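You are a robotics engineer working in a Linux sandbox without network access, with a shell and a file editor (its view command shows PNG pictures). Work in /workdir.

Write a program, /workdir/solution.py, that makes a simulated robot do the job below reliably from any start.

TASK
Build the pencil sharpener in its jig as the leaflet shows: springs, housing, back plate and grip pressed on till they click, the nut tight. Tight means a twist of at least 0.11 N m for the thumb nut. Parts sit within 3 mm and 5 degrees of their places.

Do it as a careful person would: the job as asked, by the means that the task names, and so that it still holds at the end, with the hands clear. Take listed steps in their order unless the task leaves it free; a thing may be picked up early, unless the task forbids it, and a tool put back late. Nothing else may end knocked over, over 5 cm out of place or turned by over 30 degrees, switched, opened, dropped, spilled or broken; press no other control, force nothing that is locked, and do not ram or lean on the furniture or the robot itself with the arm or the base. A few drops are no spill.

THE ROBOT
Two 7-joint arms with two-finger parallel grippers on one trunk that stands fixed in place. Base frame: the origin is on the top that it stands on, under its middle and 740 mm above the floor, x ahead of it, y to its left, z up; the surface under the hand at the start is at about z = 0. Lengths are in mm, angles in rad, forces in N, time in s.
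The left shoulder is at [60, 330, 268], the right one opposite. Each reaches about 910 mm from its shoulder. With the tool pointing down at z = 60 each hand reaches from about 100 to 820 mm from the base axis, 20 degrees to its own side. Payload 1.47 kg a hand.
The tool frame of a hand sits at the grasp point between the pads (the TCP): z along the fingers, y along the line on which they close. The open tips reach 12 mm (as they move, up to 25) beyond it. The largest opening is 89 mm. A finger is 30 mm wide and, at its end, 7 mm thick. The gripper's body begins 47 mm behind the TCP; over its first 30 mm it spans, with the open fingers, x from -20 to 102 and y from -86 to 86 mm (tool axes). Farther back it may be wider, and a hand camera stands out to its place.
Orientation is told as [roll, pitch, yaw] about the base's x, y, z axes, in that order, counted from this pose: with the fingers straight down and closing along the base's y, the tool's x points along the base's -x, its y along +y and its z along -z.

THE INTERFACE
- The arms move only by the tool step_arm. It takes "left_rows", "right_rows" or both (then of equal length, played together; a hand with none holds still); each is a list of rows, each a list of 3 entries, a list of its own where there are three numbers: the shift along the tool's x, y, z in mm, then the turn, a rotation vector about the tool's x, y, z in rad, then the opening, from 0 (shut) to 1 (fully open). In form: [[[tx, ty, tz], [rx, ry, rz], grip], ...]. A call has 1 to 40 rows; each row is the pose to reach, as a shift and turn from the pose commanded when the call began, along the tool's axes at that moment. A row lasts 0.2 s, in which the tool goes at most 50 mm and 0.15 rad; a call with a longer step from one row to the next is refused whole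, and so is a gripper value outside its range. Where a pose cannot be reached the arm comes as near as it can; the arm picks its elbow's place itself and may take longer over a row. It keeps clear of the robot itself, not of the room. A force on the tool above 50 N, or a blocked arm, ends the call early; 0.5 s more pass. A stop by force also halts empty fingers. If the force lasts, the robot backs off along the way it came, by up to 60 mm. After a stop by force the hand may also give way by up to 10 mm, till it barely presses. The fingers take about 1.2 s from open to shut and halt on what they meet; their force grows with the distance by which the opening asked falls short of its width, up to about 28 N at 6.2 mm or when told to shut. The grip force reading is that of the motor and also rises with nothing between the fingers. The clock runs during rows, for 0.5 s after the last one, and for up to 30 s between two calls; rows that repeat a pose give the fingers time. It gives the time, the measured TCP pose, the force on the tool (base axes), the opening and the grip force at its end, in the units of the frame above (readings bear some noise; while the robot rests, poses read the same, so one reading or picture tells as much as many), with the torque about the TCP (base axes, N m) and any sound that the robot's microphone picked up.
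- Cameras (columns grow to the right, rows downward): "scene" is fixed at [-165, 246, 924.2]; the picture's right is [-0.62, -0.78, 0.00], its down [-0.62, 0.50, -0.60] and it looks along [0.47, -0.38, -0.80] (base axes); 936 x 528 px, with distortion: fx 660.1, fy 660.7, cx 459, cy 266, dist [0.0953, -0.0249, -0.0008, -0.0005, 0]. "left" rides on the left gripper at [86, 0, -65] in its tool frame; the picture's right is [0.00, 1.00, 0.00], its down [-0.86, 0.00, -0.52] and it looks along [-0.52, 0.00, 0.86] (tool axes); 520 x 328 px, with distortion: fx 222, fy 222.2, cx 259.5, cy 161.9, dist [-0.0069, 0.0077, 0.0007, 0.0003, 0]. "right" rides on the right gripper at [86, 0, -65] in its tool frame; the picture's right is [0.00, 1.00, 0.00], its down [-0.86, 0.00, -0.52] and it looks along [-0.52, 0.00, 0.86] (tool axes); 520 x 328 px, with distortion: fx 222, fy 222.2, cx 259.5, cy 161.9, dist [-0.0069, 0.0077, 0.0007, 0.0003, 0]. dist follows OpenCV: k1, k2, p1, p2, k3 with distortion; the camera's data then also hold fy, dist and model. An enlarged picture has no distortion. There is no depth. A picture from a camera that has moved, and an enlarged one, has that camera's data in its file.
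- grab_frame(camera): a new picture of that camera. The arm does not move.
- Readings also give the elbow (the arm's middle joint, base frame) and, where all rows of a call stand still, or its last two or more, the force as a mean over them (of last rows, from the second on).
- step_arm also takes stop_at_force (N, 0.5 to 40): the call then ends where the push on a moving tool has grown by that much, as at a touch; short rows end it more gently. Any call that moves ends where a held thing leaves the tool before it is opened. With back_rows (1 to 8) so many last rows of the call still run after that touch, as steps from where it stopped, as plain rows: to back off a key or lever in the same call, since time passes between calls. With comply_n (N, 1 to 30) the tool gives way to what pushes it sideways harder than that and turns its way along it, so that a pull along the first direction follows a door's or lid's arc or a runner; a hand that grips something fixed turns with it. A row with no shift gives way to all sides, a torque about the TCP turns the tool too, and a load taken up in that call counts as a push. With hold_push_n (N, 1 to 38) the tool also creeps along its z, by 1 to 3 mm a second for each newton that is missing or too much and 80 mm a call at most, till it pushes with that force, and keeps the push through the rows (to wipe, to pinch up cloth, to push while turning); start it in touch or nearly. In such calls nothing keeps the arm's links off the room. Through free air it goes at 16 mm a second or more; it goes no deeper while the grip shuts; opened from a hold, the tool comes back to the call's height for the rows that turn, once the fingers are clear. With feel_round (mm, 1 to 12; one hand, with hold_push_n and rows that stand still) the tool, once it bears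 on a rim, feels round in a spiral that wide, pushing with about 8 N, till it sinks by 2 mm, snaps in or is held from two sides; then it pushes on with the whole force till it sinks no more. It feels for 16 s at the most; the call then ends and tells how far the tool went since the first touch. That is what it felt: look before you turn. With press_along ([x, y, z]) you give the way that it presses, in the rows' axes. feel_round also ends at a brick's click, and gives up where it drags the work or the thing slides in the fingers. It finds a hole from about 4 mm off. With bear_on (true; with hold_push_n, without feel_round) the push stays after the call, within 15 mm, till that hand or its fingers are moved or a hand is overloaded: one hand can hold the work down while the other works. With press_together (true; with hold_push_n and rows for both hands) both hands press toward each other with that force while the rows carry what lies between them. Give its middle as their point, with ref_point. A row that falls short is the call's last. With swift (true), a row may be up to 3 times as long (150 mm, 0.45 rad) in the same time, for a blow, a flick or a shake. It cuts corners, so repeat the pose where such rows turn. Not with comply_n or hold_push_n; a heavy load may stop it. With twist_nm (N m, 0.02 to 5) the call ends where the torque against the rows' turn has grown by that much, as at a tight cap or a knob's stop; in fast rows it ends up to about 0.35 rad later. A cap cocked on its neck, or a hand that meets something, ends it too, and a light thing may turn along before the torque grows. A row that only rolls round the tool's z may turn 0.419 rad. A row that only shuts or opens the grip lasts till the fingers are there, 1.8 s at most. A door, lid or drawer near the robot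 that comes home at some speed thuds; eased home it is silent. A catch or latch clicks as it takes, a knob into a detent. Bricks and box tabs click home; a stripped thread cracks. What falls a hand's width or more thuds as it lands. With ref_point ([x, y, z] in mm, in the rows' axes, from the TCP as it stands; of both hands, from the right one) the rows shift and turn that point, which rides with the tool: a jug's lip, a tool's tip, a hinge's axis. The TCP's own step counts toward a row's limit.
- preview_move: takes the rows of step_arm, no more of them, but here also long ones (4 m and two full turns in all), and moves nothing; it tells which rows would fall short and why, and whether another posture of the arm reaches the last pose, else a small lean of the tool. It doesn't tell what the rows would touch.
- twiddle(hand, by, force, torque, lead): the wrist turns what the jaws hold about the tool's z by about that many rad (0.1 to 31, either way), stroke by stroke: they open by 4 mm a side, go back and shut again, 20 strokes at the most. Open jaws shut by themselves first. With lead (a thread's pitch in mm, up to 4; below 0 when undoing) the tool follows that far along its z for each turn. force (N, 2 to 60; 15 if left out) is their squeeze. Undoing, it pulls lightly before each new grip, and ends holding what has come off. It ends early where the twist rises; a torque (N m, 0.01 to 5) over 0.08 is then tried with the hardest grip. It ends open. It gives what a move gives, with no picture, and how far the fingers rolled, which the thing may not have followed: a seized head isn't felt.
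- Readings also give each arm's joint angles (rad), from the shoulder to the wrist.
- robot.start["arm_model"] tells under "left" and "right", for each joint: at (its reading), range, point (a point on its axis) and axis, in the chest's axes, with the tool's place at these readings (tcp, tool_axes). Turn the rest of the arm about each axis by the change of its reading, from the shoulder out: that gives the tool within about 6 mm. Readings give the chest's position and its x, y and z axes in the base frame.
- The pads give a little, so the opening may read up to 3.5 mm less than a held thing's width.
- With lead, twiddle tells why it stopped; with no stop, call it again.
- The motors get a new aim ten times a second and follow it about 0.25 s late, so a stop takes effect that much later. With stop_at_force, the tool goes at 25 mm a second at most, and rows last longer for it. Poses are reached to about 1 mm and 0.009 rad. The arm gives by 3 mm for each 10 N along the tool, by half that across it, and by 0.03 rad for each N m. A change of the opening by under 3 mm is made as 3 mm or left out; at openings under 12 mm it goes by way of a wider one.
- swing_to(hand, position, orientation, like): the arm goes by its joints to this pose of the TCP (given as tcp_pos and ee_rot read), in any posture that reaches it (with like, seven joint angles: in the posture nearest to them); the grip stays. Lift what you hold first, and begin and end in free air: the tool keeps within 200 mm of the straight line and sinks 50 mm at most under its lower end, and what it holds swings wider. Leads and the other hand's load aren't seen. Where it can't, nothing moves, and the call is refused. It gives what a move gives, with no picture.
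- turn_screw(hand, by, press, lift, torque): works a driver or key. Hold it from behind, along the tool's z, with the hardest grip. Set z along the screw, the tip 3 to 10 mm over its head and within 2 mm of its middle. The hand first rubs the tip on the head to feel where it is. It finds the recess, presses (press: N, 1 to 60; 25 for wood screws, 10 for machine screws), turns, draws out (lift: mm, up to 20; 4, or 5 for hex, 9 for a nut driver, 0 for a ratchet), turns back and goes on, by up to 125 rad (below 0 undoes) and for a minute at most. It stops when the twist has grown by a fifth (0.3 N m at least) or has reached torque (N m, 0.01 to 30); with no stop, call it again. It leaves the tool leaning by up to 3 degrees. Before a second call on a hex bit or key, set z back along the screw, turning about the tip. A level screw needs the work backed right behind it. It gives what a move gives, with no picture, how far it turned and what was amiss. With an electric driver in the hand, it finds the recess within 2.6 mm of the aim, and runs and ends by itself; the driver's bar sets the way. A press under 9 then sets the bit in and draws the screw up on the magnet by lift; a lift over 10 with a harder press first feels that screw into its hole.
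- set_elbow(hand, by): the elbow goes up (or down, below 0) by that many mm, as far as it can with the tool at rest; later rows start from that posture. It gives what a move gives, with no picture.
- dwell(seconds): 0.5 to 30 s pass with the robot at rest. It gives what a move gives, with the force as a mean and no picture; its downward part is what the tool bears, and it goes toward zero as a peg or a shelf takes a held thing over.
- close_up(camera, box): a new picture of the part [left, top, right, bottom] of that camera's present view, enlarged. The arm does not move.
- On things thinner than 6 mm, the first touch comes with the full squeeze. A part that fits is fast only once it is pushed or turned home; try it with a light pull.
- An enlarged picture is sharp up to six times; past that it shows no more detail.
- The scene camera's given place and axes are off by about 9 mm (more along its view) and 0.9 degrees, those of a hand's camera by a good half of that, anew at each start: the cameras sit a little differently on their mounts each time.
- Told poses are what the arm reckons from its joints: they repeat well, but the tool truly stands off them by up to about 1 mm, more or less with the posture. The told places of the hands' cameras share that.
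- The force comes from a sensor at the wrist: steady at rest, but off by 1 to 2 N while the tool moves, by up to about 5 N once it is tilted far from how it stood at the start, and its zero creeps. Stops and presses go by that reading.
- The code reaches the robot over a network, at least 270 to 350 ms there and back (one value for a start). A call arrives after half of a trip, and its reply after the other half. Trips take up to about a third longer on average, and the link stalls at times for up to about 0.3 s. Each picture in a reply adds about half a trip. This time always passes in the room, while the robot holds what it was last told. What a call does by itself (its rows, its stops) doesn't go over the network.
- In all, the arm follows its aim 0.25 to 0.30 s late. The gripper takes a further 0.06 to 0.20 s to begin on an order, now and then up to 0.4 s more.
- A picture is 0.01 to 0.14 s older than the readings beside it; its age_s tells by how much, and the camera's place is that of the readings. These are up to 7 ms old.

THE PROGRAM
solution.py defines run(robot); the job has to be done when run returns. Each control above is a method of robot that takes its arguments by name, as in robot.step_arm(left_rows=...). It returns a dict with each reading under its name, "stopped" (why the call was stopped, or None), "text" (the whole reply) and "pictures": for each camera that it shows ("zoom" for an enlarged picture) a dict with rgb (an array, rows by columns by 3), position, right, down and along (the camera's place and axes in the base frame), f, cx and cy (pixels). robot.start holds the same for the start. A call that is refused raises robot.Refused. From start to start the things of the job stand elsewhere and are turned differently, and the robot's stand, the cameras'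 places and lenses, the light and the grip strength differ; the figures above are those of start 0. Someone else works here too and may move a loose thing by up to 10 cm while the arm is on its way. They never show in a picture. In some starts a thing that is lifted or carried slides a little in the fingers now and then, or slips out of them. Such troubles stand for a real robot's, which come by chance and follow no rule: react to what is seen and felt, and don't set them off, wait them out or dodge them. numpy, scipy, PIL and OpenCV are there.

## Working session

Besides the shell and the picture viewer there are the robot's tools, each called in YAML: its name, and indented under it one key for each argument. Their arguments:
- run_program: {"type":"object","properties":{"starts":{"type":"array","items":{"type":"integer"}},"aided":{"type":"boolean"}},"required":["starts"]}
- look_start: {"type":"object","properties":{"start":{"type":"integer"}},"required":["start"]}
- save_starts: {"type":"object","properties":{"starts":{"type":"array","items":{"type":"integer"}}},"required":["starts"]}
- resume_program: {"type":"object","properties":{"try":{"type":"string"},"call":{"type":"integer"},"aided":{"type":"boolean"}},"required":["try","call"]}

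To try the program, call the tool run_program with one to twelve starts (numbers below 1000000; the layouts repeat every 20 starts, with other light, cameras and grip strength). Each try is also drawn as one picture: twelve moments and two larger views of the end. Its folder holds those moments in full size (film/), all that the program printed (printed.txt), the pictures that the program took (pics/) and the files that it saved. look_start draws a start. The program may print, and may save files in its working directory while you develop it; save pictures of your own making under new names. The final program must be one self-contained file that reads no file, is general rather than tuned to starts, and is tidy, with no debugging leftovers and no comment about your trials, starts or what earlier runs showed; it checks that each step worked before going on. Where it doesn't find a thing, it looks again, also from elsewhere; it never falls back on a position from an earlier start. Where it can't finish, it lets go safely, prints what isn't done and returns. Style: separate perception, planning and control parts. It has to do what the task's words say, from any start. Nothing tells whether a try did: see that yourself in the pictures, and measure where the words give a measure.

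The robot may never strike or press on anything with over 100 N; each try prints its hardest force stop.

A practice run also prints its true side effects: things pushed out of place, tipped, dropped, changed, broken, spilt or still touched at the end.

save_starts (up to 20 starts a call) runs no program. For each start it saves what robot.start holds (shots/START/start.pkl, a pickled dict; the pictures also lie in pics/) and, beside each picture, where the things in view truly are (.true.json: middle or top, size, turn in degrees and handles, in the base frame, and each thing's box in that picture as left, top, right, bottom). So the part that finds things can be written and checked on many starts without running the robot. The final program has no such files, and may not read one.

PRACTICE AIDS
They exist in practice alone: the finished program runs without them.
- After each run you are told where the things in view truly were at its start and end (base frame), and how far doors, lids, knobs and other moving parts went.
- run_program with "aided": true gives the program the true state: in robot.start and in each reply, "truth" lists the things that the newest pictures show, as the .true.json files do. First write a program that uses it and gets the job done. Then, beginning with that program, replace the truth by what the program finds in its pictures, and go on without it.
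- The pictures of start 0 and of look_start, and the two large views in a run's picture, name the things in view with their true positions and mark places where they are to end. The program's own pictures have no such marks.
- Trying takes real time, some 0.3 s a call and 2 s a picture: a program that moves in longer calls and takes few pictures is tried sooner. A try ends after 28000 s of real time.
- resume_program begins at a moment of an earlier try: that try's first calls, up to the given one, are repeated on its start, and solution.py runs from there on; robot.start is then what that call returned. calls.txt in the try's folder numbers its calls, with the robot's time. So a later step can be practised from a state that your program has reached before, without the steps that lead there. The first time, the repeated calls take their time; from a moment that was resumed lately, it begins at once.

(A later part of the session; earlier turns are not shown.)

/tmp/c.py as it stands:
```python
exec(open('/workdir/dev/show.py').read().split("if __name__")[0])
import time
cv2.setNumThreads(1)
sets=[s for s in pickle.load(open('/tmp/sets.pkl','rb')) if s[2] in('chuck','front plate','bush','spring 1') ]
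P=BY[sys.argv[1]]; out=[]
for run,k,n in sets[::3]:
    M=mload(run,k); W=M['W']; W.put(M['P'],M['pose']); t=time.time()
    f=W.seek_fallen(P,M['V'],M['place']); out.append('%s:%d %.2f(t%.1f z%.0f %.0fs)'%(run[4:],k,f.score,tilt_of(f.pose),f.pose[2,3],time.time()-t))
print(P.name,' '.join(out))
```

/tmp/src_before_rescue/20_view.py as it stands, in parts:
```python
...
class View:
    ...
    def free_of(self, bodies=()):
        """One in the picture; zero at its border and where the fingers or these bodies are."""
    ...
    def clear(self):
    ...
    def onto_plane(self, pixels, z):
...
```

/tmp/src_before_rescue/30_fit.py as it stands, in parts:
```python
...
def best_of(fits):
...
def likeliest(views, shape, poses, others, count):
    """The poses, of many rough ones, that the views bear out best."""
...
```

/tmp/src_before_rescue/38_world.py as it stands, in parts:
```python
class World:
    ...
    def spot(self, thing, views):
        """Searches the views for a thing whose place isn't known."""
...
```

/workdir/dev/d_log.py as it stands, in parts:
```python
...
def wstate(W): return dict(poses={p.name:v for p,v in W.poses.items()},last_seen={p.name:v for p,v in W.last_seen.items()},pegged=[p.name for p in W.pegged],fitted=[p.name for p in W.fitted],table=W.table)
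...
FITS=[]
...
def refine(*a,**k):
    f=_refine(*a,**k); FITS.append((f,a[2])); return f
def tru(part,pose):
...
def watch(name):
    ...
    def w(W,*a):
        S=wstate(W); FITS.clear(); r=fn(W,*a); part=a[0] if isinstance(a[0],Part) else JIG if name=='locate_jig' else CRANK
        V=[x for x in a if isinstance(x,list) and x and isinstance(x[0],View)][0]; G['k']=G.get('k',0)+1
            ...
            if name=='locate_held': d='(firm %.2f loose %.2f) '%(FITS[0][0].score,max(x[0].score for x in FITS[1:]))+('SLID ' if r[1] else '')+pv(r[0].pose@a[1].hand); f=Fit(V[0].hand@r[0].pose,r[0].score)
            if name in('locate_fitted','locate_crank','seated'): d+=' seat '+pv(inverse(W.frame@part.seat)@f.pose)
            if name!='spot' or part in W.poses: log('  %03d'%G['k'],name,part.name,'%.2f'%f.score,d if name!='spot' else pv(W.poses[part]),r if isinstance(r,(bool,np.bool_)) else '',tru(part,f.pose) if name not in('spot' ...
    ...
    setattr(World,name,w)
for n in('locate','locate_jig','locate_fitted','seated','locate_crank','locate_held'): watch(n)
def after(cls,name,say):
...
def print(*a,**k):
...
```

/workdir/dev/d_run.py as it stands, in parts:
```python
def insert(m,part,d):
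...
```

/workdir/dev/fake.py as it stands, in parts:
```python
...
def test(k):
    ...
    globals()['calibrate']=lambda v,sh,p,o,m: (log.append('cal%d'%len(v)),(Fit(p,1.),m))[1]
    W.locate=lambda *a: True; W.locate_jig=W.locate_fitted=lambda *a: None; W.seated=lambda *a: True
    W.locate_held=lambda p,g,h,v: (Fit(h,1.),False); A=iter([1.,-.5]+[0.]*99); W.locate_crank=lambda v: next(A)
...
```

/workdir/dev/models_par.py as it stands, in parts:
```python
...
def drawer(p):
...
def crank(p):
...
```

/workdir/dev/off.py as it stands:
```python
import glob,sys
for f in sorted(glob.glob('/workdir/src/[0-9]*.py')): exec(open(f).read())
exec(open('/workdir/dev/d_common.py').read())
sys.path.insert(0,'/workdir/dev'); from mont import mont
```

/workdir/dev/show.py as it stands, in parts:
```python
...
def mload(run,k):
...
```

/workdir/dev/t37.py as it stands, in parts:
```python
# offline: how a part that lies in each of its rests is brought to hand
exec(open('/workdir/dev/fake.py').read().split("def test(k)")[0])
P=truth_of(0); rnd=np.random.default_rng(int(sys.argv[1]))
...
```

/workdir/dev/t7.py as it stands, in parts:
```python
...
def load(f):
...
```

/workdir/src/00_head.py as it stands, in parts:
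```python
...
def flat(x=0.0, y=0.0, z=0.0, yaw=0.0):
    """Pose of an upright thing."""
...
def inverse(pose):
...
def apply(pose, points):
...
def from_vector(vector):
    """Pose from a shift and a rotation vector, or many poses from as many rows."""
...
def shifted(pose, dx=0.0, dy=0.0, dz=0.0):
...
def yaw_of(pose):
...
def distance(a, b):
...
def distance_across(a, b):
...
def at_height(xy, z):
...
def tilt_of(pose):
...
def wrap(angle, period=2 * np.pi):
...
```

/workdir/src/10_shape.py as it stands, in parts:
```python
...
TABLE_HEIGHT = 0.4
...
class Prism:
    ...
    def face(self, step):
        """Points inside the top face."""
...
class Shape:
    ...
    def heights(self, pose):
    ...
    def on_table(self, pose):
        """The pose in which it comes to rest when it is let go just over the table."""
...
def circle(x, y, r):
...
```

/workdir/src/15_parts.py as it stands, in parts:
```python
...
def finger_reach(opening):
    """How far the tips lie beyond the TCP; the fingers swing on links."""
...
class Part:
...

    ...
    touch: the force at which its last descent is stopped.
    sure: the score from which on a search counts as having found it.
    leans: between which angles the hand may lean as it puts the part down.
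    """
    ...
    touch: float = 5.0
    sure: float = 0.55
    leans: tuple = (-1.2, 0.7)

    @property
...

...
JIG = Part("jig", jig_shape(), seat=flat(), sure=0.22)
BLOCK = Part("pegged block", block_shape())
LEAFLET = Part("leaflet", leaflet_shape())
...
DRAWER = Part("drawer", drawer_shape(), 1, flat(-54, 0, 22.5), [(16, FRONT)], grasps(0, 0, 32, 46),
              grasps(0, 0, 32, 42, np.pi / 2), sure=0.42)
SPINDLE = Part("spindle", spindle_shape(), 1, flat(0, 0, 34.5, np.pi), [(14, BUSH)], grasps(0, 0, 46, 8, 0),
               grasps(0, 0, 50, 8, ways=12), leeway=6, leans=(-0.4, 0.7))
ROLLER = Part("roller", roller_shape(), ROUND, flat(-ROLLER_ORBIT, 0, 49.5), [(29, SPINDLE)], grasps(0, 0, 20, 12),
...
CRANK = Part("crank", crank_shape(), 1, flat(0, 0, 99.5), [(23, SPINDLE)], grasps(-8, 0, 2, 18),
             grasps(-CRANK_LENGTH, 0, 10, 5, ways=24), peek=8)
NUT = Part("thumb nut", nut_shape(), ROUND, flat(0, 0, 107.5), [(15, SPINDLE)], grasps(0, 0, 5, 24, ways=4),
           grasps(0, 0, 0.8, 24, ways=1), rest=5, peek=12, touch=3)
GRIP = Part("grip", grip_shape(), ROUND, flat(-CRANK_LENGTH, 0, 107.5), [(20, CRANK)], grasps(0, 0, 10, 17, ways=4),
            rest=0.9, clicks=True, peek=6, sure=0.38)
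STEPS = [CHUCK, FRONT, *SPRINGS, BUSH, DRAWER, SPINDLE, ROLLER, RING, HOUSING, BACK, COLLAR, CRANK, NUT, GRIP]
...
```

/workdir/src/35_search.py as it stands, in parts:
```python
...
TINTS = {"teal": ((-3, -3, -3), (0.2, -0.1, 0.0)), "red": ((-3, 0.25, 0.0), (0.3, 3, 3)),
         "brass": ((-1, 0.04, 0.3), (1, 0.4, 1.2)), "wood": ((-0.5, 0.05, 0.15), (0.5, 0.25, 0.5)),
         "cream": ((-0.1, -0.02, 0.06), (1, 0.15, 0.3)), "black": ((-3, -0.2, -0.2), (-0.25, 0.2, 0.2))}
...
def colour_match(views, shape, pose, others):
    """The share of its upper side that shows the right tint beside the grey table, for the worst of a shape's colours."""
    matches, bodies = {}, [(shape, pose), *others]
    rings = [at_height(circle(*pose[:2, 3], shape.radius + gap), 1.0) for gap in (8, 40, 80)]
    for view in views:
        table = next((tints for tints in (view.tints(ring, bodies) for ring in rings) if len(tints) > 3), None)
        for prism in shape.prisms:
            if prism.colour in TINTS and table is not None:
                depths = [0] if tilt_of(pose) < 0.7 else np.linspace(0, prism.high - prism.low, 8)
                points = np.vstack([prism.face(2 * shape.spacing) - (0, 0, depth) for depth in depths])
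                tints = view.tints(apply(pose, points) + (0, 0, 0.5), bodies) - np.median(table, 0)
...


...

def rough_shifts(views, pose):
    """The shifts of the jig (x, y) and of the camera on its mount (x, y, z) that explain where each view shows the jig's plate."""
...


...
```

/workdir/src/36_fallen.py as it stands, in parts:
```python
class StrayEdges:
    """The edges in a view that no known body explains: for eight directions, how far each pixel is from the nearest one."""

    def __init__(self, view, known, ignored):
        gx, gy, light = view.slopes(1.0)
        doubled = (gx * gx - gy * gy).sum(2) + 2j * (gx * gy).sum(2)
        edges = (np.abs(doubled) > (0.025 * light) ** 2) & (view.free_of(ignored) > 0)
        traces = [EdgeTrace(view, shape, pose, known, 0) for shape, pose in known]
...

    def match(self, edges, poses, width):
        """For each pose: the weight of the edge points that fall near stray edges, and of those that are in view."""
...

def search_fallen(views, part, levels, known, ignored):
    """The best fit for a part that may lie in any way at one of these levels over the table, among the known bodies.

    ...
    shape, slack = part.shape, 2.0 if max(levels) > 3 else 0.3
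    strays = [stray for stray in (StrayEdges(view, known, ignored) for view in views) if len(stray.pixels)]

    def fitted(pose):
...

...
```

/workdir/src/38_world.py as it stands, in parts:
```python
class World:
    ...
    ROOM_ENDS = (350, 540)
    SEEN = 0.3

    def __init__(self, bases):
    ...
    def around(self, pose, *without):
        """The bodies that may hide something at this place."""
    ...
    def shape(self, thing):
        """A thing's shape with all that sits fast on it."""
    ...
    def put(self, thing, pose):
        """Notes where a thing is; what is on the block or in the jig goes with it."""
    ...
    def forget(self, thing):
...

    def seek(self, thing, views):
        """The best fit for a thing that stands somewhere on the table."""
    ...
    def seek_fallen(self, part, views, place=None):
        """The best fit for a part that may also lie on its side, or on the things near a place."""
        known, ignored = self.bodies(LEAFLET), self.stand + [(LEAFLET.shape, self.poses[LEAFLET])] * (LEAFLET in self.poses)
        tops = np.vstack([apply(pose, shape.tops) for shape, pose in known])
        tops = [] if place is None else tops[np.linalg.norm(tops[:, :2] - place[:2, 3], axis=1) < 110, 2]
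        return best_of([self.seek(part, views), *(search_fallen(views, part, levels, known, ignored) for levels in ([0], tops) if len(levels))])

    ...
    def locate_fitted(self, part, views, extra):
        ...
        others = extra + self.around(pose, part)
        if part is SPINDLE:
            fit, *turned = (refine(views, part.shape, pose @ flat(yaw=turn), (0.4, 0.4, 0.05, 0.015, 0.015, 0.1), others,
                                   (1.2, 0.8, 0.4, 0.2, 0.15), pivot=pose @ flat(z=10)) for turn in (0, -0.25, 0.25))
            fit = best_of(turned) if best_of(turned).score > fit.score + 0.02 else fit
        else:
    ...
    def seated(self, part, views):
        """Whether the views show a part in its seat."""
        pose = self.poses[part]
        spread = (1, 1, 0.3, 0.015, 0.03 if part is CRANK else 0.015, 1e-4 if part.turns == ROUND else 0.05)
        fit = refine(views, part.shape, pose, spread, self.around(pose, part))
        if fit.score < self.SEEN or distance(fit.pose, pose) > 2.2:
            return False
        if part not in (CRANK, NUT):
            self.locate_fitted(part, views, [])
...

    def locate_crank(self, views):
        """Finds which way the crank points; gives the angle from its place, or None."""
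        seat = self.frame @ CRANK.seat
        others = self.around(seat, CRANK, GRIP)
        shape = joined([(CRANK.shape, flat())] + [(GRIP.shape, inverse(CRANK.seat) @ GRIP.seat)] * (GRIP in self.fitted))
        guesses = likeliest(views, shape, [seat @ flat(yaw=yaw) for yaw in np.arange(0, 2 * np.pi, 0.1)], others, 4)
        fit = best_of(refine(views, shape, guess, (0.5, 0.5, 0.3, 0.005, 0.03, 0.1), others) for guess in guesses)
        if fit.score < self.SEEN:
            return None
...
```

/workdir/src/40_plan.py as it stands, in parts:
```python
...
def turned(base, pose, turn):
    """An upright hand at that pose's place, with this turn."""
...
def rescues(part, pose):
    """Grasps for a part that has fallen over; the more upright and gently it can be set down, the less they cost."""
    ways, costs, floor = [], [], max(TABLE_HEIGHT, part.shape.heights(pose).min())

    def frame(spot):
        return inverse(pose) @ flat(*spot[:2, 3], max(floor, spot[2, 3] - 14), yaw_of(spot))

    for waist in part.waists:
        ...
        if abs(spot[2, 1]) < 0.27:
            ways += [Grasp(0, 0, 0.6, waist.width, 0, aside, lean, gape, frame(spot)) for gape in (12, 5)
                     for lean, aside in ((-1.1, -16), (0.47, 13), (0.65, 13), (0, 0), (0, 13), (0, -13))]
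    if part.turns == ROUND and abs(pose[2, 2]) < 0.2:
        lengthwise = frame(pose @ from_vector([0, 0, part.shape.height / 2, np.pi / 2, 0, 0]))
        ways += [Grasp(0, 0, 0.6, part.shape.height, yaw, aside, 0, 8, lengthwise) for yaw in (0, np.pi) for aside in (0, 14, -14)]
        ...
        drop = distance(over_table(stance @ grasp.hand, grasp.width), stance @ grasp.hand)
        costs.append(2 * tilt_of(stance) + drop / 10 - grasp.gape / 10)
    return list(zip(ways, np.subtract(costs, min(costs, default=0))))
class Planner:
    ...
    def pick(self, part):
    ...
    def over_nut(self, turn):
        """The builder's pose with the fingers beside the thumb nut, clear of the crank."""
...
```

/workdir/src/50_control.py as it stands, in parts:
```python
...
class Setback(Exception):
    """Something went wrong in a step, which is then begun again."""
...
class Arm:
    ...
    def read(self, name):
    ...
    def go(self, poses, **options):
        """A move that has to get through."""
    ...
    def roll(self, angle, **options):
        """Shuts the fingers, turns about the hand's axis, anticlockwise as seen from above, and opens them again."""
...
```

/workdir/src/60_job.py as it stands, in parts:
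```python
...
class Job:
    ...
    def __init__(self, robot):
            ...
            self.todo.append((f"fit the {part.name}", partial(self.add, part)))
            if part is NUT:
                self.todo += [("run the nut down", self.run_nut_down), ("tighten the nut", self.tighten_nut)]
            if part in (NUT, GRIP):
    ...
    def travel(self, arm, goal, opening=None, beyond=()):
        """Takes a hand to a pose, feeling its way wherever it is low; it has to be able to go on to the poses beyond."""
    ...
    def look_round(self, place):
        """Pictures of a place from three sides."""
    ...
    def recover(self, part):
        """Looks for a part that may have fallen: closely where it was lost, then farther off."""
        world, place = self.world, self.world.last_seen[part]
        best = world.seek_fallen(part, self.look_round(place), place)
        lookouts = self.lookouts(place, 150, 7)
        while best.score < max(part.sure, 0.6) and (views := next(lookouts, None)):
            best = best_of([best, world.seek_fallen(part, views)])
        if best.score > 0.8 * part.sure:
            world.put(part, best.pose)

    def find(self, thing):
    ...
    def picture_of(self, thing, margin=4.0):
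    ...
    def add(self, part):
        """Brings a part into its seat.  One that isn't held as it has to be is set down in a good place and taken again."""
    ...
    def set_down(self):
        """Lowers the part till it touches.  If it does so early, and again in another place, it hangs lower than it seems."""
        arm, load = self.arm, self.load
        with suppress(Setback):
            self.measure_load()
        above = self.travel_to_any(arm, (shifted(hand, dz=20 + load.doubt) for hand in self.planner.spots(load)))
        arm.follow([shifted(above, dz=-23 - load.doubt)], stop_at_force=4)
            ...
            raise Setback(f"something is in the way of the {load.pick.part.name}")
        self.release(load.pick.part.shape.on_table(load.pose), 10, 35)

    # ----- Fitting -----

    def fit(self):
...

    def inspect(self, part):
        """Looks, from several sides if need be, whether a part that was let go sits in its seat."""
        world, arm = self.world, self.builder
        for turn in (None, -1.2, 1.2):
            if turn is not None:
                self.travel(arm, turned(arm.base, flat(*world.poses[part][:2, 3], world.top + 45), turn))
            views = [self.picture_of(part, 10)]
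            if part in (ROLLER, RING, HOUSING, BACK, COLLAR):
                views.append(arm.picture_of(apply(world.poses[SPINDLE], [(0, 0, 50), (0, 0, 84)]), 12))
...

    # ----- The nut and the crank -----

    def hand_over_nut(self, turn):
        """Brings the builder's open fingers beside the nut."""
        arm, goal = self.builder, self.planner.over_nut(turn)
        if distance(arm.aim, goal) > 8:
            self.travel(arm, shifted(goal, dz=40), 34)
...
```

```bash
cd /workdir; cat > /tmp/d2.py <<'E'
exec(open('/workdir/dev/show.py').read().split("if __name__")[0])
import re
np.set_printoptions(suppress=True,linewidth=200,precision=2)
def tints(V,sh,pose,others):
    out=[]; bodies=[(sh,pose),*others]; rings = [at_height(circle(*apply(pose,sh.middle)[:2], sh.radius + gap), 1.0) for gap in (16, 40, 80)]
    pr=sh.prisms[0]
    for v in V:
        table = next((t for t in (v.tints(r, bodies) for r in rings) if len(t) > 3), None)
        if table is None: continue
        depths = [0] if tilt_of(pose) < 0.7 else np.linspace(0, pr.high - pr.low, 8)
        pts=np.vstack([pr.face(4)-(0,0,d) for d in depths]); out.extend(v.tints(apply(pose,pts),bodies)-np.median(table,0))
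    return np.array(out)
for d in sorted(glob.glob('runs/04[3-6]_*')):
    ks=[m for m in (re.match(r'\s+(\d+) locate drawer ([\d.]+).*True',l) for l in open(d+'/log.txt')) if m]
    for m in ks[:1]+[m for m in ks[1:] if 'tilt 90' in m.string][:1]:
        M=mload(d[5:],int(m[1])); W=M['W']; o=W.around(M['pose'],DRAWER); t=tints(M['V'],DRAWER.shape,M['pose'],o)
        if len(t): print(d[5:],m[1],m[2],'tilt%.1f'%tilt_of(M['pose']),np.median(t,0),'share %.2f'%(t[:,2]<-.03).mean(),'red %.2f'%colour_match(M['V'],DRAWER.shape,M['pose'],o))
E
python /tmp/d2.py 2>&1 | cut -c1-150 | head -50
```

```text
043_start0 080 0.51 tilt0.0 [ 0.23 -0.01 -0.01] share 0.04 red 1.00
043_start11 089 0.56 tilt0.0 [ 0.22 -0.03 -0.05] share 0.94 red 1.00
043_start16 105 0.54 tilt0.0 [ 0.1  -0.02 -0.03] share 0.61 red 1.00
043_start18 107 0.56 tilt0.0 [ 0.24 -0.01 -0.02] share 0.30 red 1.00
043_start4 096 0.58 tilt0.0 [ 0.21 -0.02 -0.06] share 0.99 red 1.00
044_start101 064 0.56 tilt0.0 [ 0.33 -0.02 -0.01] share 0.10 red 1.00
044_start102 066 0.60 tilt0.0 [ 0.41 -0.04 -0.06] share 1.00 red 1.00
044_start103 069 0.53 tilt0.0 [ 0.07 -0.03 -0.04] share 0.73 red 1.00
044_start106 069 0.51 tilt0.0 [ 0.2  -0.05 -0.09] share 1.00 red 1.00
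044_start112 089 0.55 tilt0.0 [ 0.15 -0.04 -0.05] share 0.95 red 1.00
044_start113 060 0.54 tilt0.0 [ 0.2  -0.04 -0.07] share 1.00 red 1.00
045_start100 054 0.55 tilt0.0 [ 0.19 -0.    0.  ] share 0.00 red 1.00
045_start104 064 0.56 tilt0.0 [ 0.23 -0.02 -0.03] share 0.39 red 1.00
045_start105 069 0.54 tilt0.0 [ 0.38 -0.02 -0.04] share 0.77 red 1.00
045_start110 054 0.60 tilt0.0 [ 0.23 -0.04 -0.05] share 0.98 red 1.00
045_start111 060 0.54 tilt0.0 [ 0.27 -0.03 -0.05] share 0.92 red 1.00
045_start115 059 0.60 tilt0.0 [ 0.28 -0.04 -0.06] share 0.99 red 1.00
045_start116 072 0.56 tilt0.0 [ 0.25 -0.03 -0.06] share 0.94 red 1.00
045_start117 055 0.59 tilt0.0 [ 0.47 -0.03 -0.01] share 0.31 red 1.00
045_start118 067 0.58 tilt0.0 [ 0.23 -0.01 -0.03] share 0.38 red 1.00
045_start119 059 0.54 tilt0.0 [ 0.32 -0.03 -0.05] share 0.92 red 1.00
045_start123 074 0.57 tilt0.0 [ 0.11 -0.03 -0.03] share 0.63 red 1.00
045_start126 073 0.51 tilt0.0 [ 0.21 -0.06 -0.06] share 0.96 red 1.00
046_start107 069 0.56 tilt0.0 [ 0.36 -0.02 -0.02] share 0.33 red 1.00
046_start108 080 0.52 tilt0.0 [ 0.34 -0.01 -0.02] share 0.39 red 1.00
046_start109 118 0.55 tilt0.0 [ 0.31 -0.03 -0.04] share 0.88 red 1.00
046_start114 060 0.49 tilt0.0 [ 0.19 -0.03 -0.05] share 0.96 red 1.00
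046_start120 059 0.61 tilt0.0 [ 0.3  -0.03 -0.02] share 0.09 red 1.00
046_start122 069 0.60 tilt0.0 [ 0.31 -0.03 -0.06] share 0.98 red 1.00
046_start122 081 0.41 tilt1.6 [-0.37 -0.07 -0.06] share 0.86 red 1.00
046_start123 064 0.55 tilt0.0 [ 0.17 -0.04 -0.06] share 1.00 red 1.00
046_start123 071 0.43 tilt1.6 [-0.25 -0.06 -0.07] share 0.94 red 1.00
046_start124 070 0.62 tilt0.0 [ 0.28 -0.04 -0.06] share 1.00 red 1.00
046_start125 065 0.54 tilt0.0 [ 0.35 -0.03 -0.03] share 0.49 red 1.00
046_start136 074 0.58 tilt0.0 [ 0.13 -0.04 -0.04] share 0.77 red 1.00
046_start136 112 0.33 tilt1.6 [-0.01 -0.08 -0.11] share 0.93 red 0.90
046_start143 071 0.53 tilt0.0 [ 0.12 -0.04 -0.06] share 0.95 red 1.00
```

```bash
cd /workdir; cat > /tmp/e.py <<'E'
import sys; sys.path.insert(0,'dev'); from rep import rep
rep('35_search.py',
'''    """The share of its upper side that shows the right tint beside the grey table, for the worst of a shape's colours."""
    matches, bodies = {}, [(shape, pose), *others]
''','''    """The share of its upper side that shows the right tint beside the grey table, for the worst of a shape's colours.

    Of a thing that lies on its side, the whole length counts, and a mere coat of paint doesn't.
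    """
    matches, bodies, lying = {}, [(shape, pose), *others], 0.7 < tilt_of(pose) < 2.4
''',
'''            if prism.colour in TINTS and table is not None:
                depths = [0] if tilt_of(pose) < 0.7 else np.linspace(0, prism.high - prism.low, 8)
''','''            if prism.colour in TINTS and table is not None and prism.high - prism.low > lying:
                depths = [0] if tilt_of(pose) < 0.7 else np.linspace(0, prism.high - prism.low, 8)
''')
E
python /tmp/e.py; sed -i 's/sets\[::3\]/sets[::int(sys.argv[2])]/' /tmp/c.py; ( (for p in drawer collar grip "thumb nut" ; do python /tmp/c.py "$p" 7; done) > /tmp/c1.txt 2>&1 & (python /tmp/sf.py 043_start0:84 043_start4:101 046_start122:73 046_start123:68 046_start136:78 046_start107:91 043_start18:190 043_start11:142;  for p in roller "spring 2" ; do python /tmp/c.py "$p" 7; done) > /tmp/c2.txt 2>&1; wait); cat /tmp/c1.txt /tmp/c2.txt | cut -c1-330
```

```text
drawer start0:32 0.21(t2.2 z58 19s) start16:24 0.21(t2.1 z49 16s) start18:93 0.42(t1.2 z25 16s) start123:5 0.21(t1.5 z20 27s) start108:30 0.31(t1.8 z35 23s) start122:19 0.31(t1.6 z21 24s) start132:62 0.25(t1.6 z22 30s)
collar start0:32 0.33(t1.6 z9 21s) start16:24 0.43(t2.1 z12 13s) start18:93 0.27(t1.6 z9 15s) start123:5 0.38(t1.2 z9 23s) start108:30 0.56(t1.5 z19 21s) start122:19 0.49(t2.3 z17 26s) start132:62 0.36(t1.9 z24 29s)
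grip start0:32 0.19(t1.5 z8 24s) start16:24 0.07(t2.1 z31 12s) start18:93 0.28(t1.2 z17 15s) start123:5 0.22(t1.9 z31 22s) start108:30 0.11(t1.9 z27 18s) start122:19 0.09(t1.5 z8 23s) start132:62 0.12(t1.5 z8 23s)
thumb nut start0:32 0.15(t0.0 z0 12s) start16:24 0.21(t1.6 z12 7s) start18:93 0.17(t2.0 z20 8s) start123:5 0.48(t2.0 z29 13s) start108:30 0.17(t1.6 z13 10s) start122:19 0.14(t2.3 z28 12s) start132:62 0.32(t1.5 z11 15s)
043_start0:84 drawer 0.35 tilt 1.79 old tilt 0.27 [(array([-1.2,  9.3, -6.5]), 74)] 29s
043_start4:101 drawer 0.52 tilt 1.57 old tilt 0.03 [(array([ 1.2, -0.2, -0.3]), 90)] 7s
046_start122:73 drawer 0.26 tilt 1.57 old tilt 1.57 [(array([-0.8, -0.1, -0.3]), 90)] 21s
046_start123:68 drawer 0.46 tilt 1.57 old tilt 1.57 [(array([-0.8, -0.1, -0.5]), 90)] 21s
046_start136:78 drawer 0.38 tilt 1.57 old tilt 1.57 [(array([0.4, 0.2, 0.3]), 90)] 26s
046_start107:91 drawer 0.31 tilt 1.59 old tilt 1.59 [(array([-0.3, -0.3,  0.5]), 90)] 25s
043_start18:190 housing 0.80 tilt 1.57 old tilt 0.04 [(array([ 0.3,  0.2, -0.3]), 90)] 16s
043_start11:142 housing 0.85 tilt 1.58 old tilt 0.02 [(array([-1.4,  0.5, -0.1]), 90)] 15s
roller start0:32 0.23(t3.1 z28 22s) start16:24 0.13(t2.1 z20 11s) start18:93 0.14(t1.2 z14 15s) start123:5 0.28(t1.9 z24 24s) start108:30 0.22(t3.1 z28 21s) start122:19 0.23(t3.0 z28 25s) start132:62 0.49(t1.3 z5 29s)
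spring 2 start0:32 0.22(t1.6 z5 24s) start16:24 0.34(t3.1 z29 11s) start18:93 0.32(t0.8 z11 14s) start123:5 0.38(t3.1 z30 23s) start108:30 0.32(t1.6 z5 18s) start122:19 0.36(t3.1 z29 22s) start132:62 0.36(t3.1 z29 22s)
```

```bash
cd /workdir; cat > /tmp/e.py <<'E'
import sys; sys.path.insert(0,'dev'); from rep import rep
rep('36_fallen.py',
'''    """The edges in a view that no known body explains: for eight directions, how far each pixel is from the nearest one."""

    def __init__(self, view, known, ignored):
''','''    """The edges in a view's mask that no known body explains: for eight directions, how far each pixel is from the nearest one."""

    def __init__(self, view, mask, known):
''',
'''& (view.free_of(ignored) > 0)''','''& (mask > 0)''',
'''def search_fallen(views, part, levels, known, ignored):''','''def search_fallen(strays, part, levels, known):''',
'''    strays = [stray for stray in (StrayEdges(view, known, ignored) for view in views) if len(stray.pixels)]
''','''    views, strays = [stray.view for stray in strays], [stray for stray in strays if len(stray.pixels)]
''')
rep('35_search.py',
'''def rough_shifts(views, pose):''','''def find_heading(views, shape, pose, spread, others):
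    """The best fit for a thing that stands at this pose, but may be turned any way."""
    guesses = likeliest(views, shape, [pose @ flat(yaw=yaw) for yaw in np.arange(0, 2 * np.pi, 0.1)], others, 4)
    return best_of(refine(views, shape, guess, spread, others) for guess in guesses)


def rough_shifts(views, pose):''')
rep('38_world.py',
'''    SEEN = 0.3
''','''    SEEN, SEATED = 0.3, 0.4
''',
'''    def seek(self, thing, views):''','''    def open_table(self, view):
        """The mask of the pixels that show the part of the table where things may be."""
        points = apply(inverse(self.frame), view.onto_plane(np.indices(view.size).T, 0))[..., :2]
        inside = ((points > self.AREA[0]) & (points < self.AREA[1])).all(-1)
        return inside * view.free_of(self.stand + self.bodies(JIG, BLOCK, *STEPS))

    def seek(self, thing, views):''',
'''        known, ignored = self.bodies(LEAFLET), self.stand + [(LEAFLET.shape, self.poses[LEAFLET])] * (LEAFLET in self.poses)
''','''        known = self.bodies(LEAFLET)
        strays = [StrayEdges(view, self.open_table(view), known) for view in views]
''',
'''(search_fallen(views, part, levels, known, ignored) for''','''(search_fallen(strays, part, levels, known) for''',
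'''        """Whether the views show a part in its seat."""
        pose = self.poses[part]
''','''        """Whether the views show a part in its seat.  The spindle's arm may point any way."""
        pose, others = self.poses[part], self.around(self.poses[part], part)
''',
'''        fit = refine(views, part.shape, pose, spread, self.around(pose, part))
        if fit.score < self.SEEN or distance(fit.pose, pose) > 2.2:
            return False
''','''        fit = refine(views, part.shape, pose, spread, others)
        if part is SPINDLE:
            fit = best_of([fit, find_heading(views, part.shape, pose, spread, others)])
            self.poses[part] = flat(*pose[:3, 3], yaw_of(fit.pose))
        if fit.score < (part.sure if part is SPINDLE else self.SEATED) or distance(fit.pose, pose) > 2.2:
            return False
''',
'''        others = self.around(seat, CRANK, GRIP)
''','',
'''        guesses = likeliest(views, shape, [seat @ flat(yaw=yaw) for yaw in np.arange(0, 2 * np.pi, 0.1)], others, 4)
        fit = best_of(refine(views, shape, guess, (0.5, 0.5, 0.3, 0.005, 0.03, 0.1), others) for guess in guesses)
''','''        fit = find_heading(views, shape, seat, (0.5, 0.5, 0.3, 0.005, 0.03, 0.1), self.around(seat, CRANK, GRIP))
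''')
rep('15_parts.py',
'''    sure: the score from which on a search counts as having found it.
''','''    sure: the score from which on a search counts as having found it.  sure_fallen: the same for a close look after a fall.
''',
'''    sure: float = 0.55
''','''    sure: float = 0.55
    sure_fallen: float = 0.6
''',
'''np.pi / 2), sure=0.42)''','''np.pi / 2), sure=0.42, sure_fallen=0.4)''',
'''leeway=6, leans''','''leeway=6, sure_fallen=0.4, leans''')
rep('40_plan.py',
'''    ways, costs, floor = [], [], max(TABLE_HEIGHT, part.shape.heights(pose).min())

    def frame(spot):
        return inverse(pose) @ flat(*spot[:2, 3], max(floor, spot[2, 3] - 14), yaw_of(spot))
''','''    ways, costs, floor = [], [], max(TABLE_HEIGHT, part.shape.heights(pose).min())

    def frames(spot):
        return [inverse(pose) @ flat(*spot[:2, 3], z, yaw_of(spot)) for z in sorted({max(floor, spot[2, 3] - depth) for depth in (14, 6)})]
''',
'''lean, gape, frame(spot)) for gape in (12, 5)''','''lean, gape, frame) for frame in frames(spot) for gape in (12, 5)''',
'''lengthwise = frame(pose @ from_vector([0, 0, part.shape.height / 2, np.pi / 2, 0, 0]))''','''lengthwise = frames(pose @ from_vector([0, 0, part.shape.height / 2, np.pi / 2, 0, 0]))[0]''',
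'''drop / 10 - grasp.gape / 10)''','''drop / 10 - grasp.gape / 10 + (pose @ grasp.frame)[2, 3] / 10)''')
rep('60_job.py',
'''        """Looks for a part that may have fallen: closely where it was lost, then farther off."""
        world, place = self.world, self.world.last_seen[part]
        best = world.seek_fallen(part, self.look_round(place), place)
        lookouts = self.lookouts(place, 150, 7)
        while best.score < max(part.sure, 0.6) and (views := next(lookouts, None)):
            best = best_of([best, world.seek_fallen(part, views)])
        if best.score > 0.8 * part.sure:
            world.put(part, best.pose)
''','''        """Looks closely for a part that may have fallen: where it was lost, then wherever it seems to show from afar."""
        world, middle = self.world, flat(*part.shape.middle)
        places = [world.last_seen[part] @ middle]
        best = world.seek_fallen(part, self.look_round(places[0]), places[0])
        lookouts = self.lookouts(places[0], 150, 7)
        while best.score < part.sure_fallen and (views := next(lookouts, None)):
            hint = world.seek_fallen(part, views)
            place = hint.pose @ middle
            if hint.score > 0.5 * part.sure_fallen and all(distance_across(place, other) > 40 for other in places):
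                places.append(place)
                best = best_of([best, world.seek_fallen(part, self.look_round(place) or views, place)])
        if best.score > 0.65 * part.sure_fallen:
            world.put(part, best.pose)
''',
'''        self.release(load.pick.part.shape.on_table(load.pose), 10, 35)
''','''        self.release(load.pick.part.shape.on_table(load.pose), 10, 35)
        if tilt_of(load.pick.grasp.frame) > 0.3:
            self.world.forget(load.pick.part)
''',
'''        """Lowers the part till it touches.  If it does so early, and again in another place, it hangs lower than it seems."""
''','''        """Lowers the part till it touches.  If it does so early, and again in another place, it hangs lower than it seems.

        One that had fallen over is looked for anew, as it may roll or stand otherwise than thought.
        """
''',
'''            if part is NUT:
                self.todo +=''','''            if part is SPINDLE:
                self.todo.append(("turn the spindle to its place", self.set_spindle))
            if part is NUT:
                self.todo +=''',
'''    # ----- The nut and the crank -----

    def hand_over_nut(self, turn):
        """Brings the builder's open fingers beside the nut."""
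        arm, goal = self.builder, self.planner.over_nut(turn)
''','''    # ----- The spindle, the nut and the crank -----

    def set_spindle(self):
        """Turns the spindle by its shaft till its arm points at the drawer."""
        world, seat = self.world, self.world.frame @ SPINDLE.seat
        for _ in range(4):
            self.add(SPINDLE)
            angle = wrap(yaw_of(world.poses[SPINDLE]) - yaw_of(seat))
            if abs(angle) < 0.3:
                return
            self.hand_over_axis(angle / 2, seat[2, 3] + 54)
            self.builder.roll(-angle)
            self.builder.go([shifted(self.builder.aim, dz=40)], stride=15)
        raise Setback("the spindle doesn't stay in its place")

    def hand_over_axis(self, turn, tip=NUT.seat[2, 3] + 5.5):
        """Brings the builder's open fingers beside the nut, or with their tips at another height on the spindle."""
        arm, goal = self.builder, self.planner.over_nut(turn)
''')
E
python /tmp/e.py; grep -n 'hand_over_nut\|over_nut' src/*.py dev/*.py | cut -c1-150
```

```text
src/40_plan.py:437:    def over_nut(self, turn):
src/60_job.py:401:        arm, goal = self.builder, self.planner.over_nut(turn)
src/60_job.py:413:            self.hand_over_nut(turn)
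src/60_job.py:422:        self.hand_over_nut(2.6)
src/60_job.py:446:            self.hand_over_nut(turn)
src/60_job.py:459:        self.hand_over_nut(turn)
src/60_job.py:465:                self.hand_over_nut(turn)
```

```bash
cd /workdir; sed -i 's/self.hand_over_nut(/self.hand_over_axis(/' src/60_job.py; cat > /tmp/e.py <<'E'
import sys; sys.path.insert(0,'dev'); from rep import rep
rep('60_job.py','self.planner.over_nut(turn)','turned(self.builder.base, self.world.frame @ flat(z=tip + finger_reach(24)), turn)')
rep('40_plan.py','''    def over_nut(self, turn):
        """The builder's pose with the fingers beside the thumb nut, clear of the crank."""
        return turned(self.builder.base, self.world.frame @ flat(z=NUT.seat[2, 3] + 5.5 + finger_reach(24)), turn)

''','')
E
python /tmp/e.py; cat > /tmp/g.py <<'E'
exec(open('/workdir/dev/show.py').read().split("if __name__")[0])
import re,time
for d in sorted(glob.glob('runs/04[4-6]_*')):
    for m in [m for m in (re.match(r'\s+(\d+) seated spindle ([\d.]+).*yaw (\S+)',l) for l in open(d+'/log.txt')) if m][:1]:
        M=mload(d[5:],int(m[1])); W=M['W']; t=time.time(); best=[]
        fh=find_heading
        def find_heading(*a):
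            f=fh(*a); best.append(f.score); return f
        r=W.seated(SPINDLE,M['V']); find_heading=fh
        print(d[5:],r,'%.2f'%best[0],'yaw %.0f'%np.degrees(yaw_of(W.poses[SPINDLE])),'true',m[3],'%.1fs'%(time.time()-t))
E
(python /tmp/g.py > /tmp/g1.txt 2>&1 & python /tmp/sf.py 046_start107:74 046_start107:76 046_start107:78 046_start107:83 046_start107:87 046_start109:138 046_start109:135 046_start114:82 045_start119:171 046_start108:107 > /tmp/g2.txt 2>&1; wait); cat /tmp/g1.txt /tmp/g2.txt | cut -c1-160; python /tmp/a.py 2>&1 | cut -c1-160
```

```text
044_start101 True 0.65 yaw -179 true -180.0 1.0s
044_start102 True 0.67 yaw -173 true -172.0 0.9s
044_start103 True 0.61 yaw 135 true 135.0 1.3s
044_start106 True 0.61 yaw -178 true -179.0 1.2s
044_start112 True 0.61 yaw 179 true 178.0 1.0s
044_start113 True 0.61 yaw -179 true -179.0 1.0s
045_start100 True 0.68 yaw 177 true 176.0 1.3s
045_start104 True 0.65 yaw -178 true -178.0 0.9s
045_start105 True 0.62 yaw -178 true -178.0 0.9s
045_start110 True 0.65 yaw -179 true -179.0 0.9s
045_start111 True 0.68 yaw -177 true -178.0 1.5s
045_start115 True 0.71 yaw -179 true -178.0 1.3s
045_start116 True 0.66 yaw 179 true 179.0 1.3s
045_start117 True 0.71 yaw 180 true 178.0 0.9s
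045_start118 True 0.63 yaw 180 true 180.0 1.0s
045_start119 True 0.70 yaw 179 true 179.0 1.2s
045_start123 True 0.70 yaw 135 true 136.0 1.1s
045_start126 True 0.68 yaw -180 true -179.0 1.0s
046_start109 True 0.62 yaw -36 true 146.0 1.1s
046_start120 True 0.70 yaw 33 true 34.0 1.4s
046_start122 True 0.67 yaw 30 true 30.0 1.2s
046_start123 True 0.68 yaw 136 true 138.0 0.9s
046_start124 True 0.71 yaw -179 true -178.0 1.1s
046_start136 True 0.67 yaw 179 true 179.0 1.4s
046_start143 True 0.66 yaw 136 true 134.0 1.6s
046_start107:74 drawer 0.38 tilt 1.58 old tilt 1.58 [(array([-0.6,  0.5, -0.4]), 90)] 5s
046_start107:76 drawer 0.23 tilt 1.57 old tilt 1.63 [(array([-152.9,  334.8,   -2.4]), 90)] 3s
046_start107:78 drawer 0.46 tilt 1.61 old tilt 1.57 [(array([-27. , 123.1,  -2.4]), 90)] 7s
046_start107:83 drawer 0.39 tilt 3.08 old tilt 1.56 [(array([-191.1,  338.9,   -6.2]), 90)] 4s
046_start107:87 drawer 0.26 tilt 1.56 old tilt 1.56 [(array([ 184.8, -278.2,   -0.3]), 90)] 4s
046_start109:138 spindle 0.34 tilt 1.66 old tilt 1.67 [(array([ 190.1, -136.7,    0.4]), 95)] 6s
046_start109:135 spindle 0.25 tilt 0.00 old tilt 1.65 [(array([ 153.7, -564.7,  -33.4]), 95)] 6s
046_start114:82 spindle 0.24 tilt 1.63 old tilt 1.67 [(array([-15.9,  39.2,  62. ]), 44)] 5s
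045_start119:171 thumb nut 0.80 tilt 0.01 old tilt 3.13 [(array([-2. , -0.1,  0.2]), 0)] 2s
046_start108:107 spindle 0.42 tilt 1.93 old tilt 1.93 [(array([ 0. ,  0.8, -0.8]), 111)] 16s
046_start114 ends in jig frame [[  2.   1.  43.]
 [-56. -11. 103.]]
   0.9 0 0 12 0.6 5.2 True [284.65   0.79 102.88  -0.45   0.  ]
   0.9 0 13 12 0.6 5.0 True [273.02   0.81 102.88  -0.47   0.  ]
   0.9 -1.1 -16 12 0.9 5.0 False [271.43   0.82 103.62  -0.48  -1.1 ]
   1.2 0 0 12 3.5 5.3 True [282.34   0.8  105.75  -0.46   0.  ]
   1.2 0 13 12 3.5 5.3 True [270.74   0.82 105.75  -0.48   0.  ]
   1.2 -1.1 -16 12 3.7 5.3 False [269.16   0.82 106.49  -0.48  -1.1 ]
144 True
046_start125 ends in jig frame [[  0.  -1.  44.]
 [-54. -19. 105.]]
   0.9 0 -13 12 3.1 5.8 True [290.37   0.77 107.02  -0.36  -0.  ]
   0.9 0 0 12 5.0 5.7 True [278.25   0.78 107.02  -0.38  -0.  ]
   0.9 0 13 12 5.0 5.7 True [266.21   0.8  107.02  -0.4   -0.  ]
   1.5 0 -13 12 5.0 5.7 True [266.21   0.8  107.02   2.75   0.  ]
   1.5 0.65 13 12 5.2 5.7 False [273.39   0.79 111.66   2.76   0.65]
   1.5 0 0 12 5.0 5.7 True [278.25   0.78 107.02   2.76   0.  ]
48 True
046_start108 ends in jig frame [[   3. -113.   31.]
 [ -74.  -96.    2.]]
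   0.2 -1.1 -16 12 4.3 5.7 False [207.59   0.57  26.48  -0.82  -1.1 ]
   0.2 -1.1 -16 12 4.8 5.9 False [204.95   0.58  26.48  -0.83  -1.1 ]
   0.6 -1.1 -16 12 6.1 5.9 False [204.95   0.58  30.78  -0.83  -1.1 ]
   0.8 -1.1 -16 12 7.0 5.9 False [207.59   0.57  32.17  -0.82  -1.1 ]
   0.9 -1.1 -16 5 6.2 2.2 False [207.59   0.57  26.48  -0.82  -1.1 ]
   0.9 -1.1 -16 5 6.8 2.4 False [204.95   0.58  26.48  -0.83  -1.1 ]
96 True
```

```bash
cd /workdir; cat > /tmp/e.py <<'E'
import sys; sys.path.insert(0,'dev'); from rep import rep
rep('38_world.py',
'''        """Whether the views show a part in its seat.  The spindle's arm may point any way."""
        pose, others = self.poses[part], self.around(self.poses[part], part)
''','''        """Whether the views show a part in its seat."""
        pose = self.poses[part]
''',
'''        fit = refine(views, part.shape, pose, spread, others)
        if part is SPINDLE:
            fit = best_of([fit, find_heading(views, part.shape, pose, spread, others)])
            self.poses[part] = flat(*pose[:3, 3], yaw_of(fit.pose))
        if fit.score < (part.sure if part is SPINDLE else self.SEATED) or distance(fit.pose, pose) > 2.2:
''','''        fit = refine(views, part.shape, pose, spread, self.around(pose, part))
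        if fit.score < self.SEATED or distance(fit.pose, pose) > 2.2:
''',
'''    def locate_crank(self, views):''','''    def locate_spindle(self, views):
        """Finds which way the spindle's arm points; gives the angle from its place."""
        pose = self.poses[SPINDLE]
        fit = find_heading(views, SPINDLE.shape, pose, (0.5, 0.5, 0.3, 0.015, 0.015, 0.1), self.around(pose, SPINDLE))
        self.poses[SPINDLE] = pose @ flat(yaw=yaw_of(fit.pose) - yaw_of(pose))
        return wrap(yaw_of(fit.pose) - yaw_of(self.frame @ SPINDLE.seat))

    def locate_crank(self, views):''')
rep('60_job.py',
'''    def inspect(self, part):
        """Looks, from several sides if need be, whether a part that was let go sits in its seat."""
        world, arm = self.world, self.builder
        for turn in (None, -1.2, 1.2):
            if turn is not None:
                self.travel(arm, turned(arm.base, flat(*world.poses[part][:2, 3], world.top + 45), turn))
            views = [self.picture_of(part, 10)]
''','''    def sides_of(self, part):
        """Yields pictures of a fitted part: from where the hand is, then from two more sides."""
        yield self.picture_of(part, 10)
        for turn in (-1.2, 1.2):
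            self.travel(self.builder, turned(self.builder.base, flat(*self.world.poses[part][:2, 3], self.world.top + 45), turn))
            yield self.picture_of(part, 10)

    def inspect(self, part):
        """Looks, from several sides if need be, whether a part that was let go sits in its seat."""
        world, arm = self.world, self.builder
        for view in self.sides_of(part):
            views = [view]
''',
'''        world, seat = self.world, self.world.frame @ SPINDLE.seat
        for _ in range(4):
            self.add(SPINDLE)
            angle = wrap(yaw_of(world.poses[SPINDLE]) - yaw_of(seat))
            if abs(angle) < 0.3:
                return
            self.hand_over_axis(angle / 2, seat[2, 3] + 54)
''','''        for _ in range(4):
            angle = self.world.locate_spindle(list(self.sides_of(SPINDLE)))
            if abs(angle) < 0.3:
                return
            self.hand_over_axis(angle / 2, SPINDLE.seat[2, 3] + 54)
''')
rep('dev/d_log.py',
"for n in('locate','locate_jig','locate_fitted','seated','locate_crank','locate_held'): watch(n)",
"for n in('locate','locate_jig','locate_fitted','seated','locate_crank','locate_held','locate_spindle'): watch(n)",
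"JIG if name=='locate_jig' else CRANK","JIG if name=='locate_jig' else SPINDLE if name=='locate_spindle' else CRANK",
"in('locate_fitted','locate_crank','seated'): d+=","in('locate_fitted','locate_crank','seated','locate_spindle'): d+=",
"S=wstate(W); FITS.clear(); r=fn(W,*a);","S=wstate(W); n0=len(FITS); r=fn(W,*a); FITS[:]=FITS[n0:] if name!='locate_fitted' or not G.get('in') else FITS;")
rep('dev/fake.py',"W.seated=lambda *a: True","W.seated=lambda *a: True; B=iter([2.]+[0.]*99); W.locate_spindle=lambda v: next(B)")
E
python /tmp/e.py; cat > /tmp/e.py <<'E'
import sys; sys.path.insert(0,'dev'); from rep import rep
rep('dev/d_log.py',"S=wstate(W); n0=len(FITS); r=fn(W,*a); FITS[:]=FITS[n0:] if name!='locate_fitted' or not G.get('in') else FITS;","S=wstate(W); n0=len(ALLFITS); r=fn(W,*a); FITS=ALLFITS[n0:];",
"FITS=[]\n_refine","ALLFITS=[]\n_refine","FITS.append((f,a[2]))","ALLFITS.append((f,a[2]))")
E
python /tmp/e.py; python dev/fake.py 3 7 2>&1 | cut -c1-200; awk '/== fit the bush/,/== saved after fit the bush/' runs/046_start132/log.txt | cut -c1-190 | head -24; grep -n 'collar' runs/046_start132/log.txt | cut -c1-200 | head -20
```

```text
3 calls 482 t 1048 cpu 13 | cal6 | front plate:FETCH r r737 t2.0 l0.15/8 w8 c1.6 | bush:FETCH r r600 t-2.1 l0.15/8 w16 c1.0 | ring gear:FETCH r r493 t1.5 l0/0 w56 c0.4 | cal6 | housing:FETCH l r467 t-
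7 calls 440 t 962 cpu 28 | cal6 | chuck:FETCH r r373 t-0.5 l0/0 w5 c0.8 | front plate:FETCH r r551 t-0.1 l0/0 w8 c0.7 | ring gear:FETCH r r103 t0.1 l0.3/12 w42 c0.9 | thumb nut:FETCH r r85 t0.0 l0.5/3
== fit the bush call 232 t 368.8 real 505 cpu 35 pics 67
   approach right FETCH [142.04   1.26  67.73   0.     0.3 ] w16 aside12 lean0.3 c0.9 t382.8
  049 locate bush 0.81 [0.3 0.6 -0.0|-0.000 -0.000 0.000] True truth[ 0.4  0.2 -0.2] yaw -123.0 tilt 0
  050 locate bush 0.79 [0.1 -0.5 -0.1|0.000 -0.000 -0.000] True truth[ 0.4  0.7 -0.2] yaw -123.0 tilt 0
  051 locate_held bush 0.86 (firm 0.86 loose 0.87) [0.8 -0.1 -0.6|0.000 0.014 0.002]  truth[ 0.8  0.8 -0.2] yaw -132.0 tilt 1
  052 locate_held bush 0.86 (firm 0.86 loose 0.87) [0.9 -0.1 -0.6|0.000 0.015 0.002]  truth[0.8 0.7 0.4] yaw -132.0 tilt 1
   grasp w 14.8 now 14.8 F[-0.3  0.7  0.7]
  053 locate_held bush 0.86 (firm 0.86 loose 0.87) [0.9 -0.1 -0.6|0.000 0.015 0.002]  truth[ 0.8  0.7 -0.6] yaw -132.0 tilt 1
   # 254 step_arm touch  [246.8, -74.9, 31.3] t 409.2
   set_down [315.6    0.94  66.3   -0.47   0.31]
   approach right fit [312.61   0.97  64.11  -1.08  -0.  ] w16 aside12.7 lean0.0 c0.3 t422.1
  054 locate bush 0.83 [0.4 -0.1 -0.0|-0.000 0.000 0.000] True truth[ 0.4  0.2 -0.3] yaw -176.0 tilt 0
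  055 locate bush 0.84 [-0.1 0.0 -0.0|0.000 0.000 0.000] True truth[ 0.5  0.3 -0.2] yaw -176.0 tilt 0
  056 locate_held bush 0.81 (firm 0.81 loose 0.82) [-2.0 -0.1 0.2|0.004 -0.006 -0.001]  truth[ 0.4  0.4 -0.2] yaw -165.0 tilt 1
  057 locate_held bush 0.78 (firm 0.78 loose 0.81) [-1.2 0.0 -0.3|0.003 0.017 -0.001]  truth[ 0.8 -0.   0.3] yaw -165.0 tilt 1
   grasp w 14.8 now 14.8 F[-0.4  0.1  0.4]
DROP B bush [ 262.3  -115.29   83.47]
!! Setback in 'fit the bush': dropped on purpose. call 272
   seek bush 0.31 [206.08 -90.63]
   seek_fallen 058 bush 0.82 at [204.75 -83.49   8.09] tilt 1.57 views 6 truth[ 0.2  0.3 -1.1] yaw 171.0 tilt 90
!! Setback in 'fit the bush': there is no way to take the bush. call 286
   seek bush 0.35 [205.39 -90.61]
   seek_fallen 059 bush 0.70 at [202.36 -97.64   8.23] tilt 1.58 views 6 truth[ 0.6  0.8 -1.1] yaw 171.0 tilt 90
!! Setback in 'fit the bush': there is no way to take the bush. call 301
18:   seek collar 0.17 [  95.95 -201.01]
21:   seek collar 0.66 [ 133.26 -285.29]
27:  001 locate collar 0.68 [2.0 -0.0 -0.0|-0.000 0.000 0.000] True truth[-0.3  0.3 -0.3] yaw -92.0 tilt 0
28:  002 locate collar 0.67 [-0.3 0.1 0.0|-0.000 0.000 0.000] True truth[-0.   0.2 -0.3] yaw -92.0 tilt 0
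29:  003 locate_held collar 0.82 (firm 0.61 loose 0.82) SLID [-2.6 -0.9 -3.0|0.002 -0.235 0.001]  truth[ 0.2 -0.  -0.5] yaw -95.0 tilt 0
30:!! Setback in 'fit the chuck': the fingers didn't get hold of the collar. call 82
```

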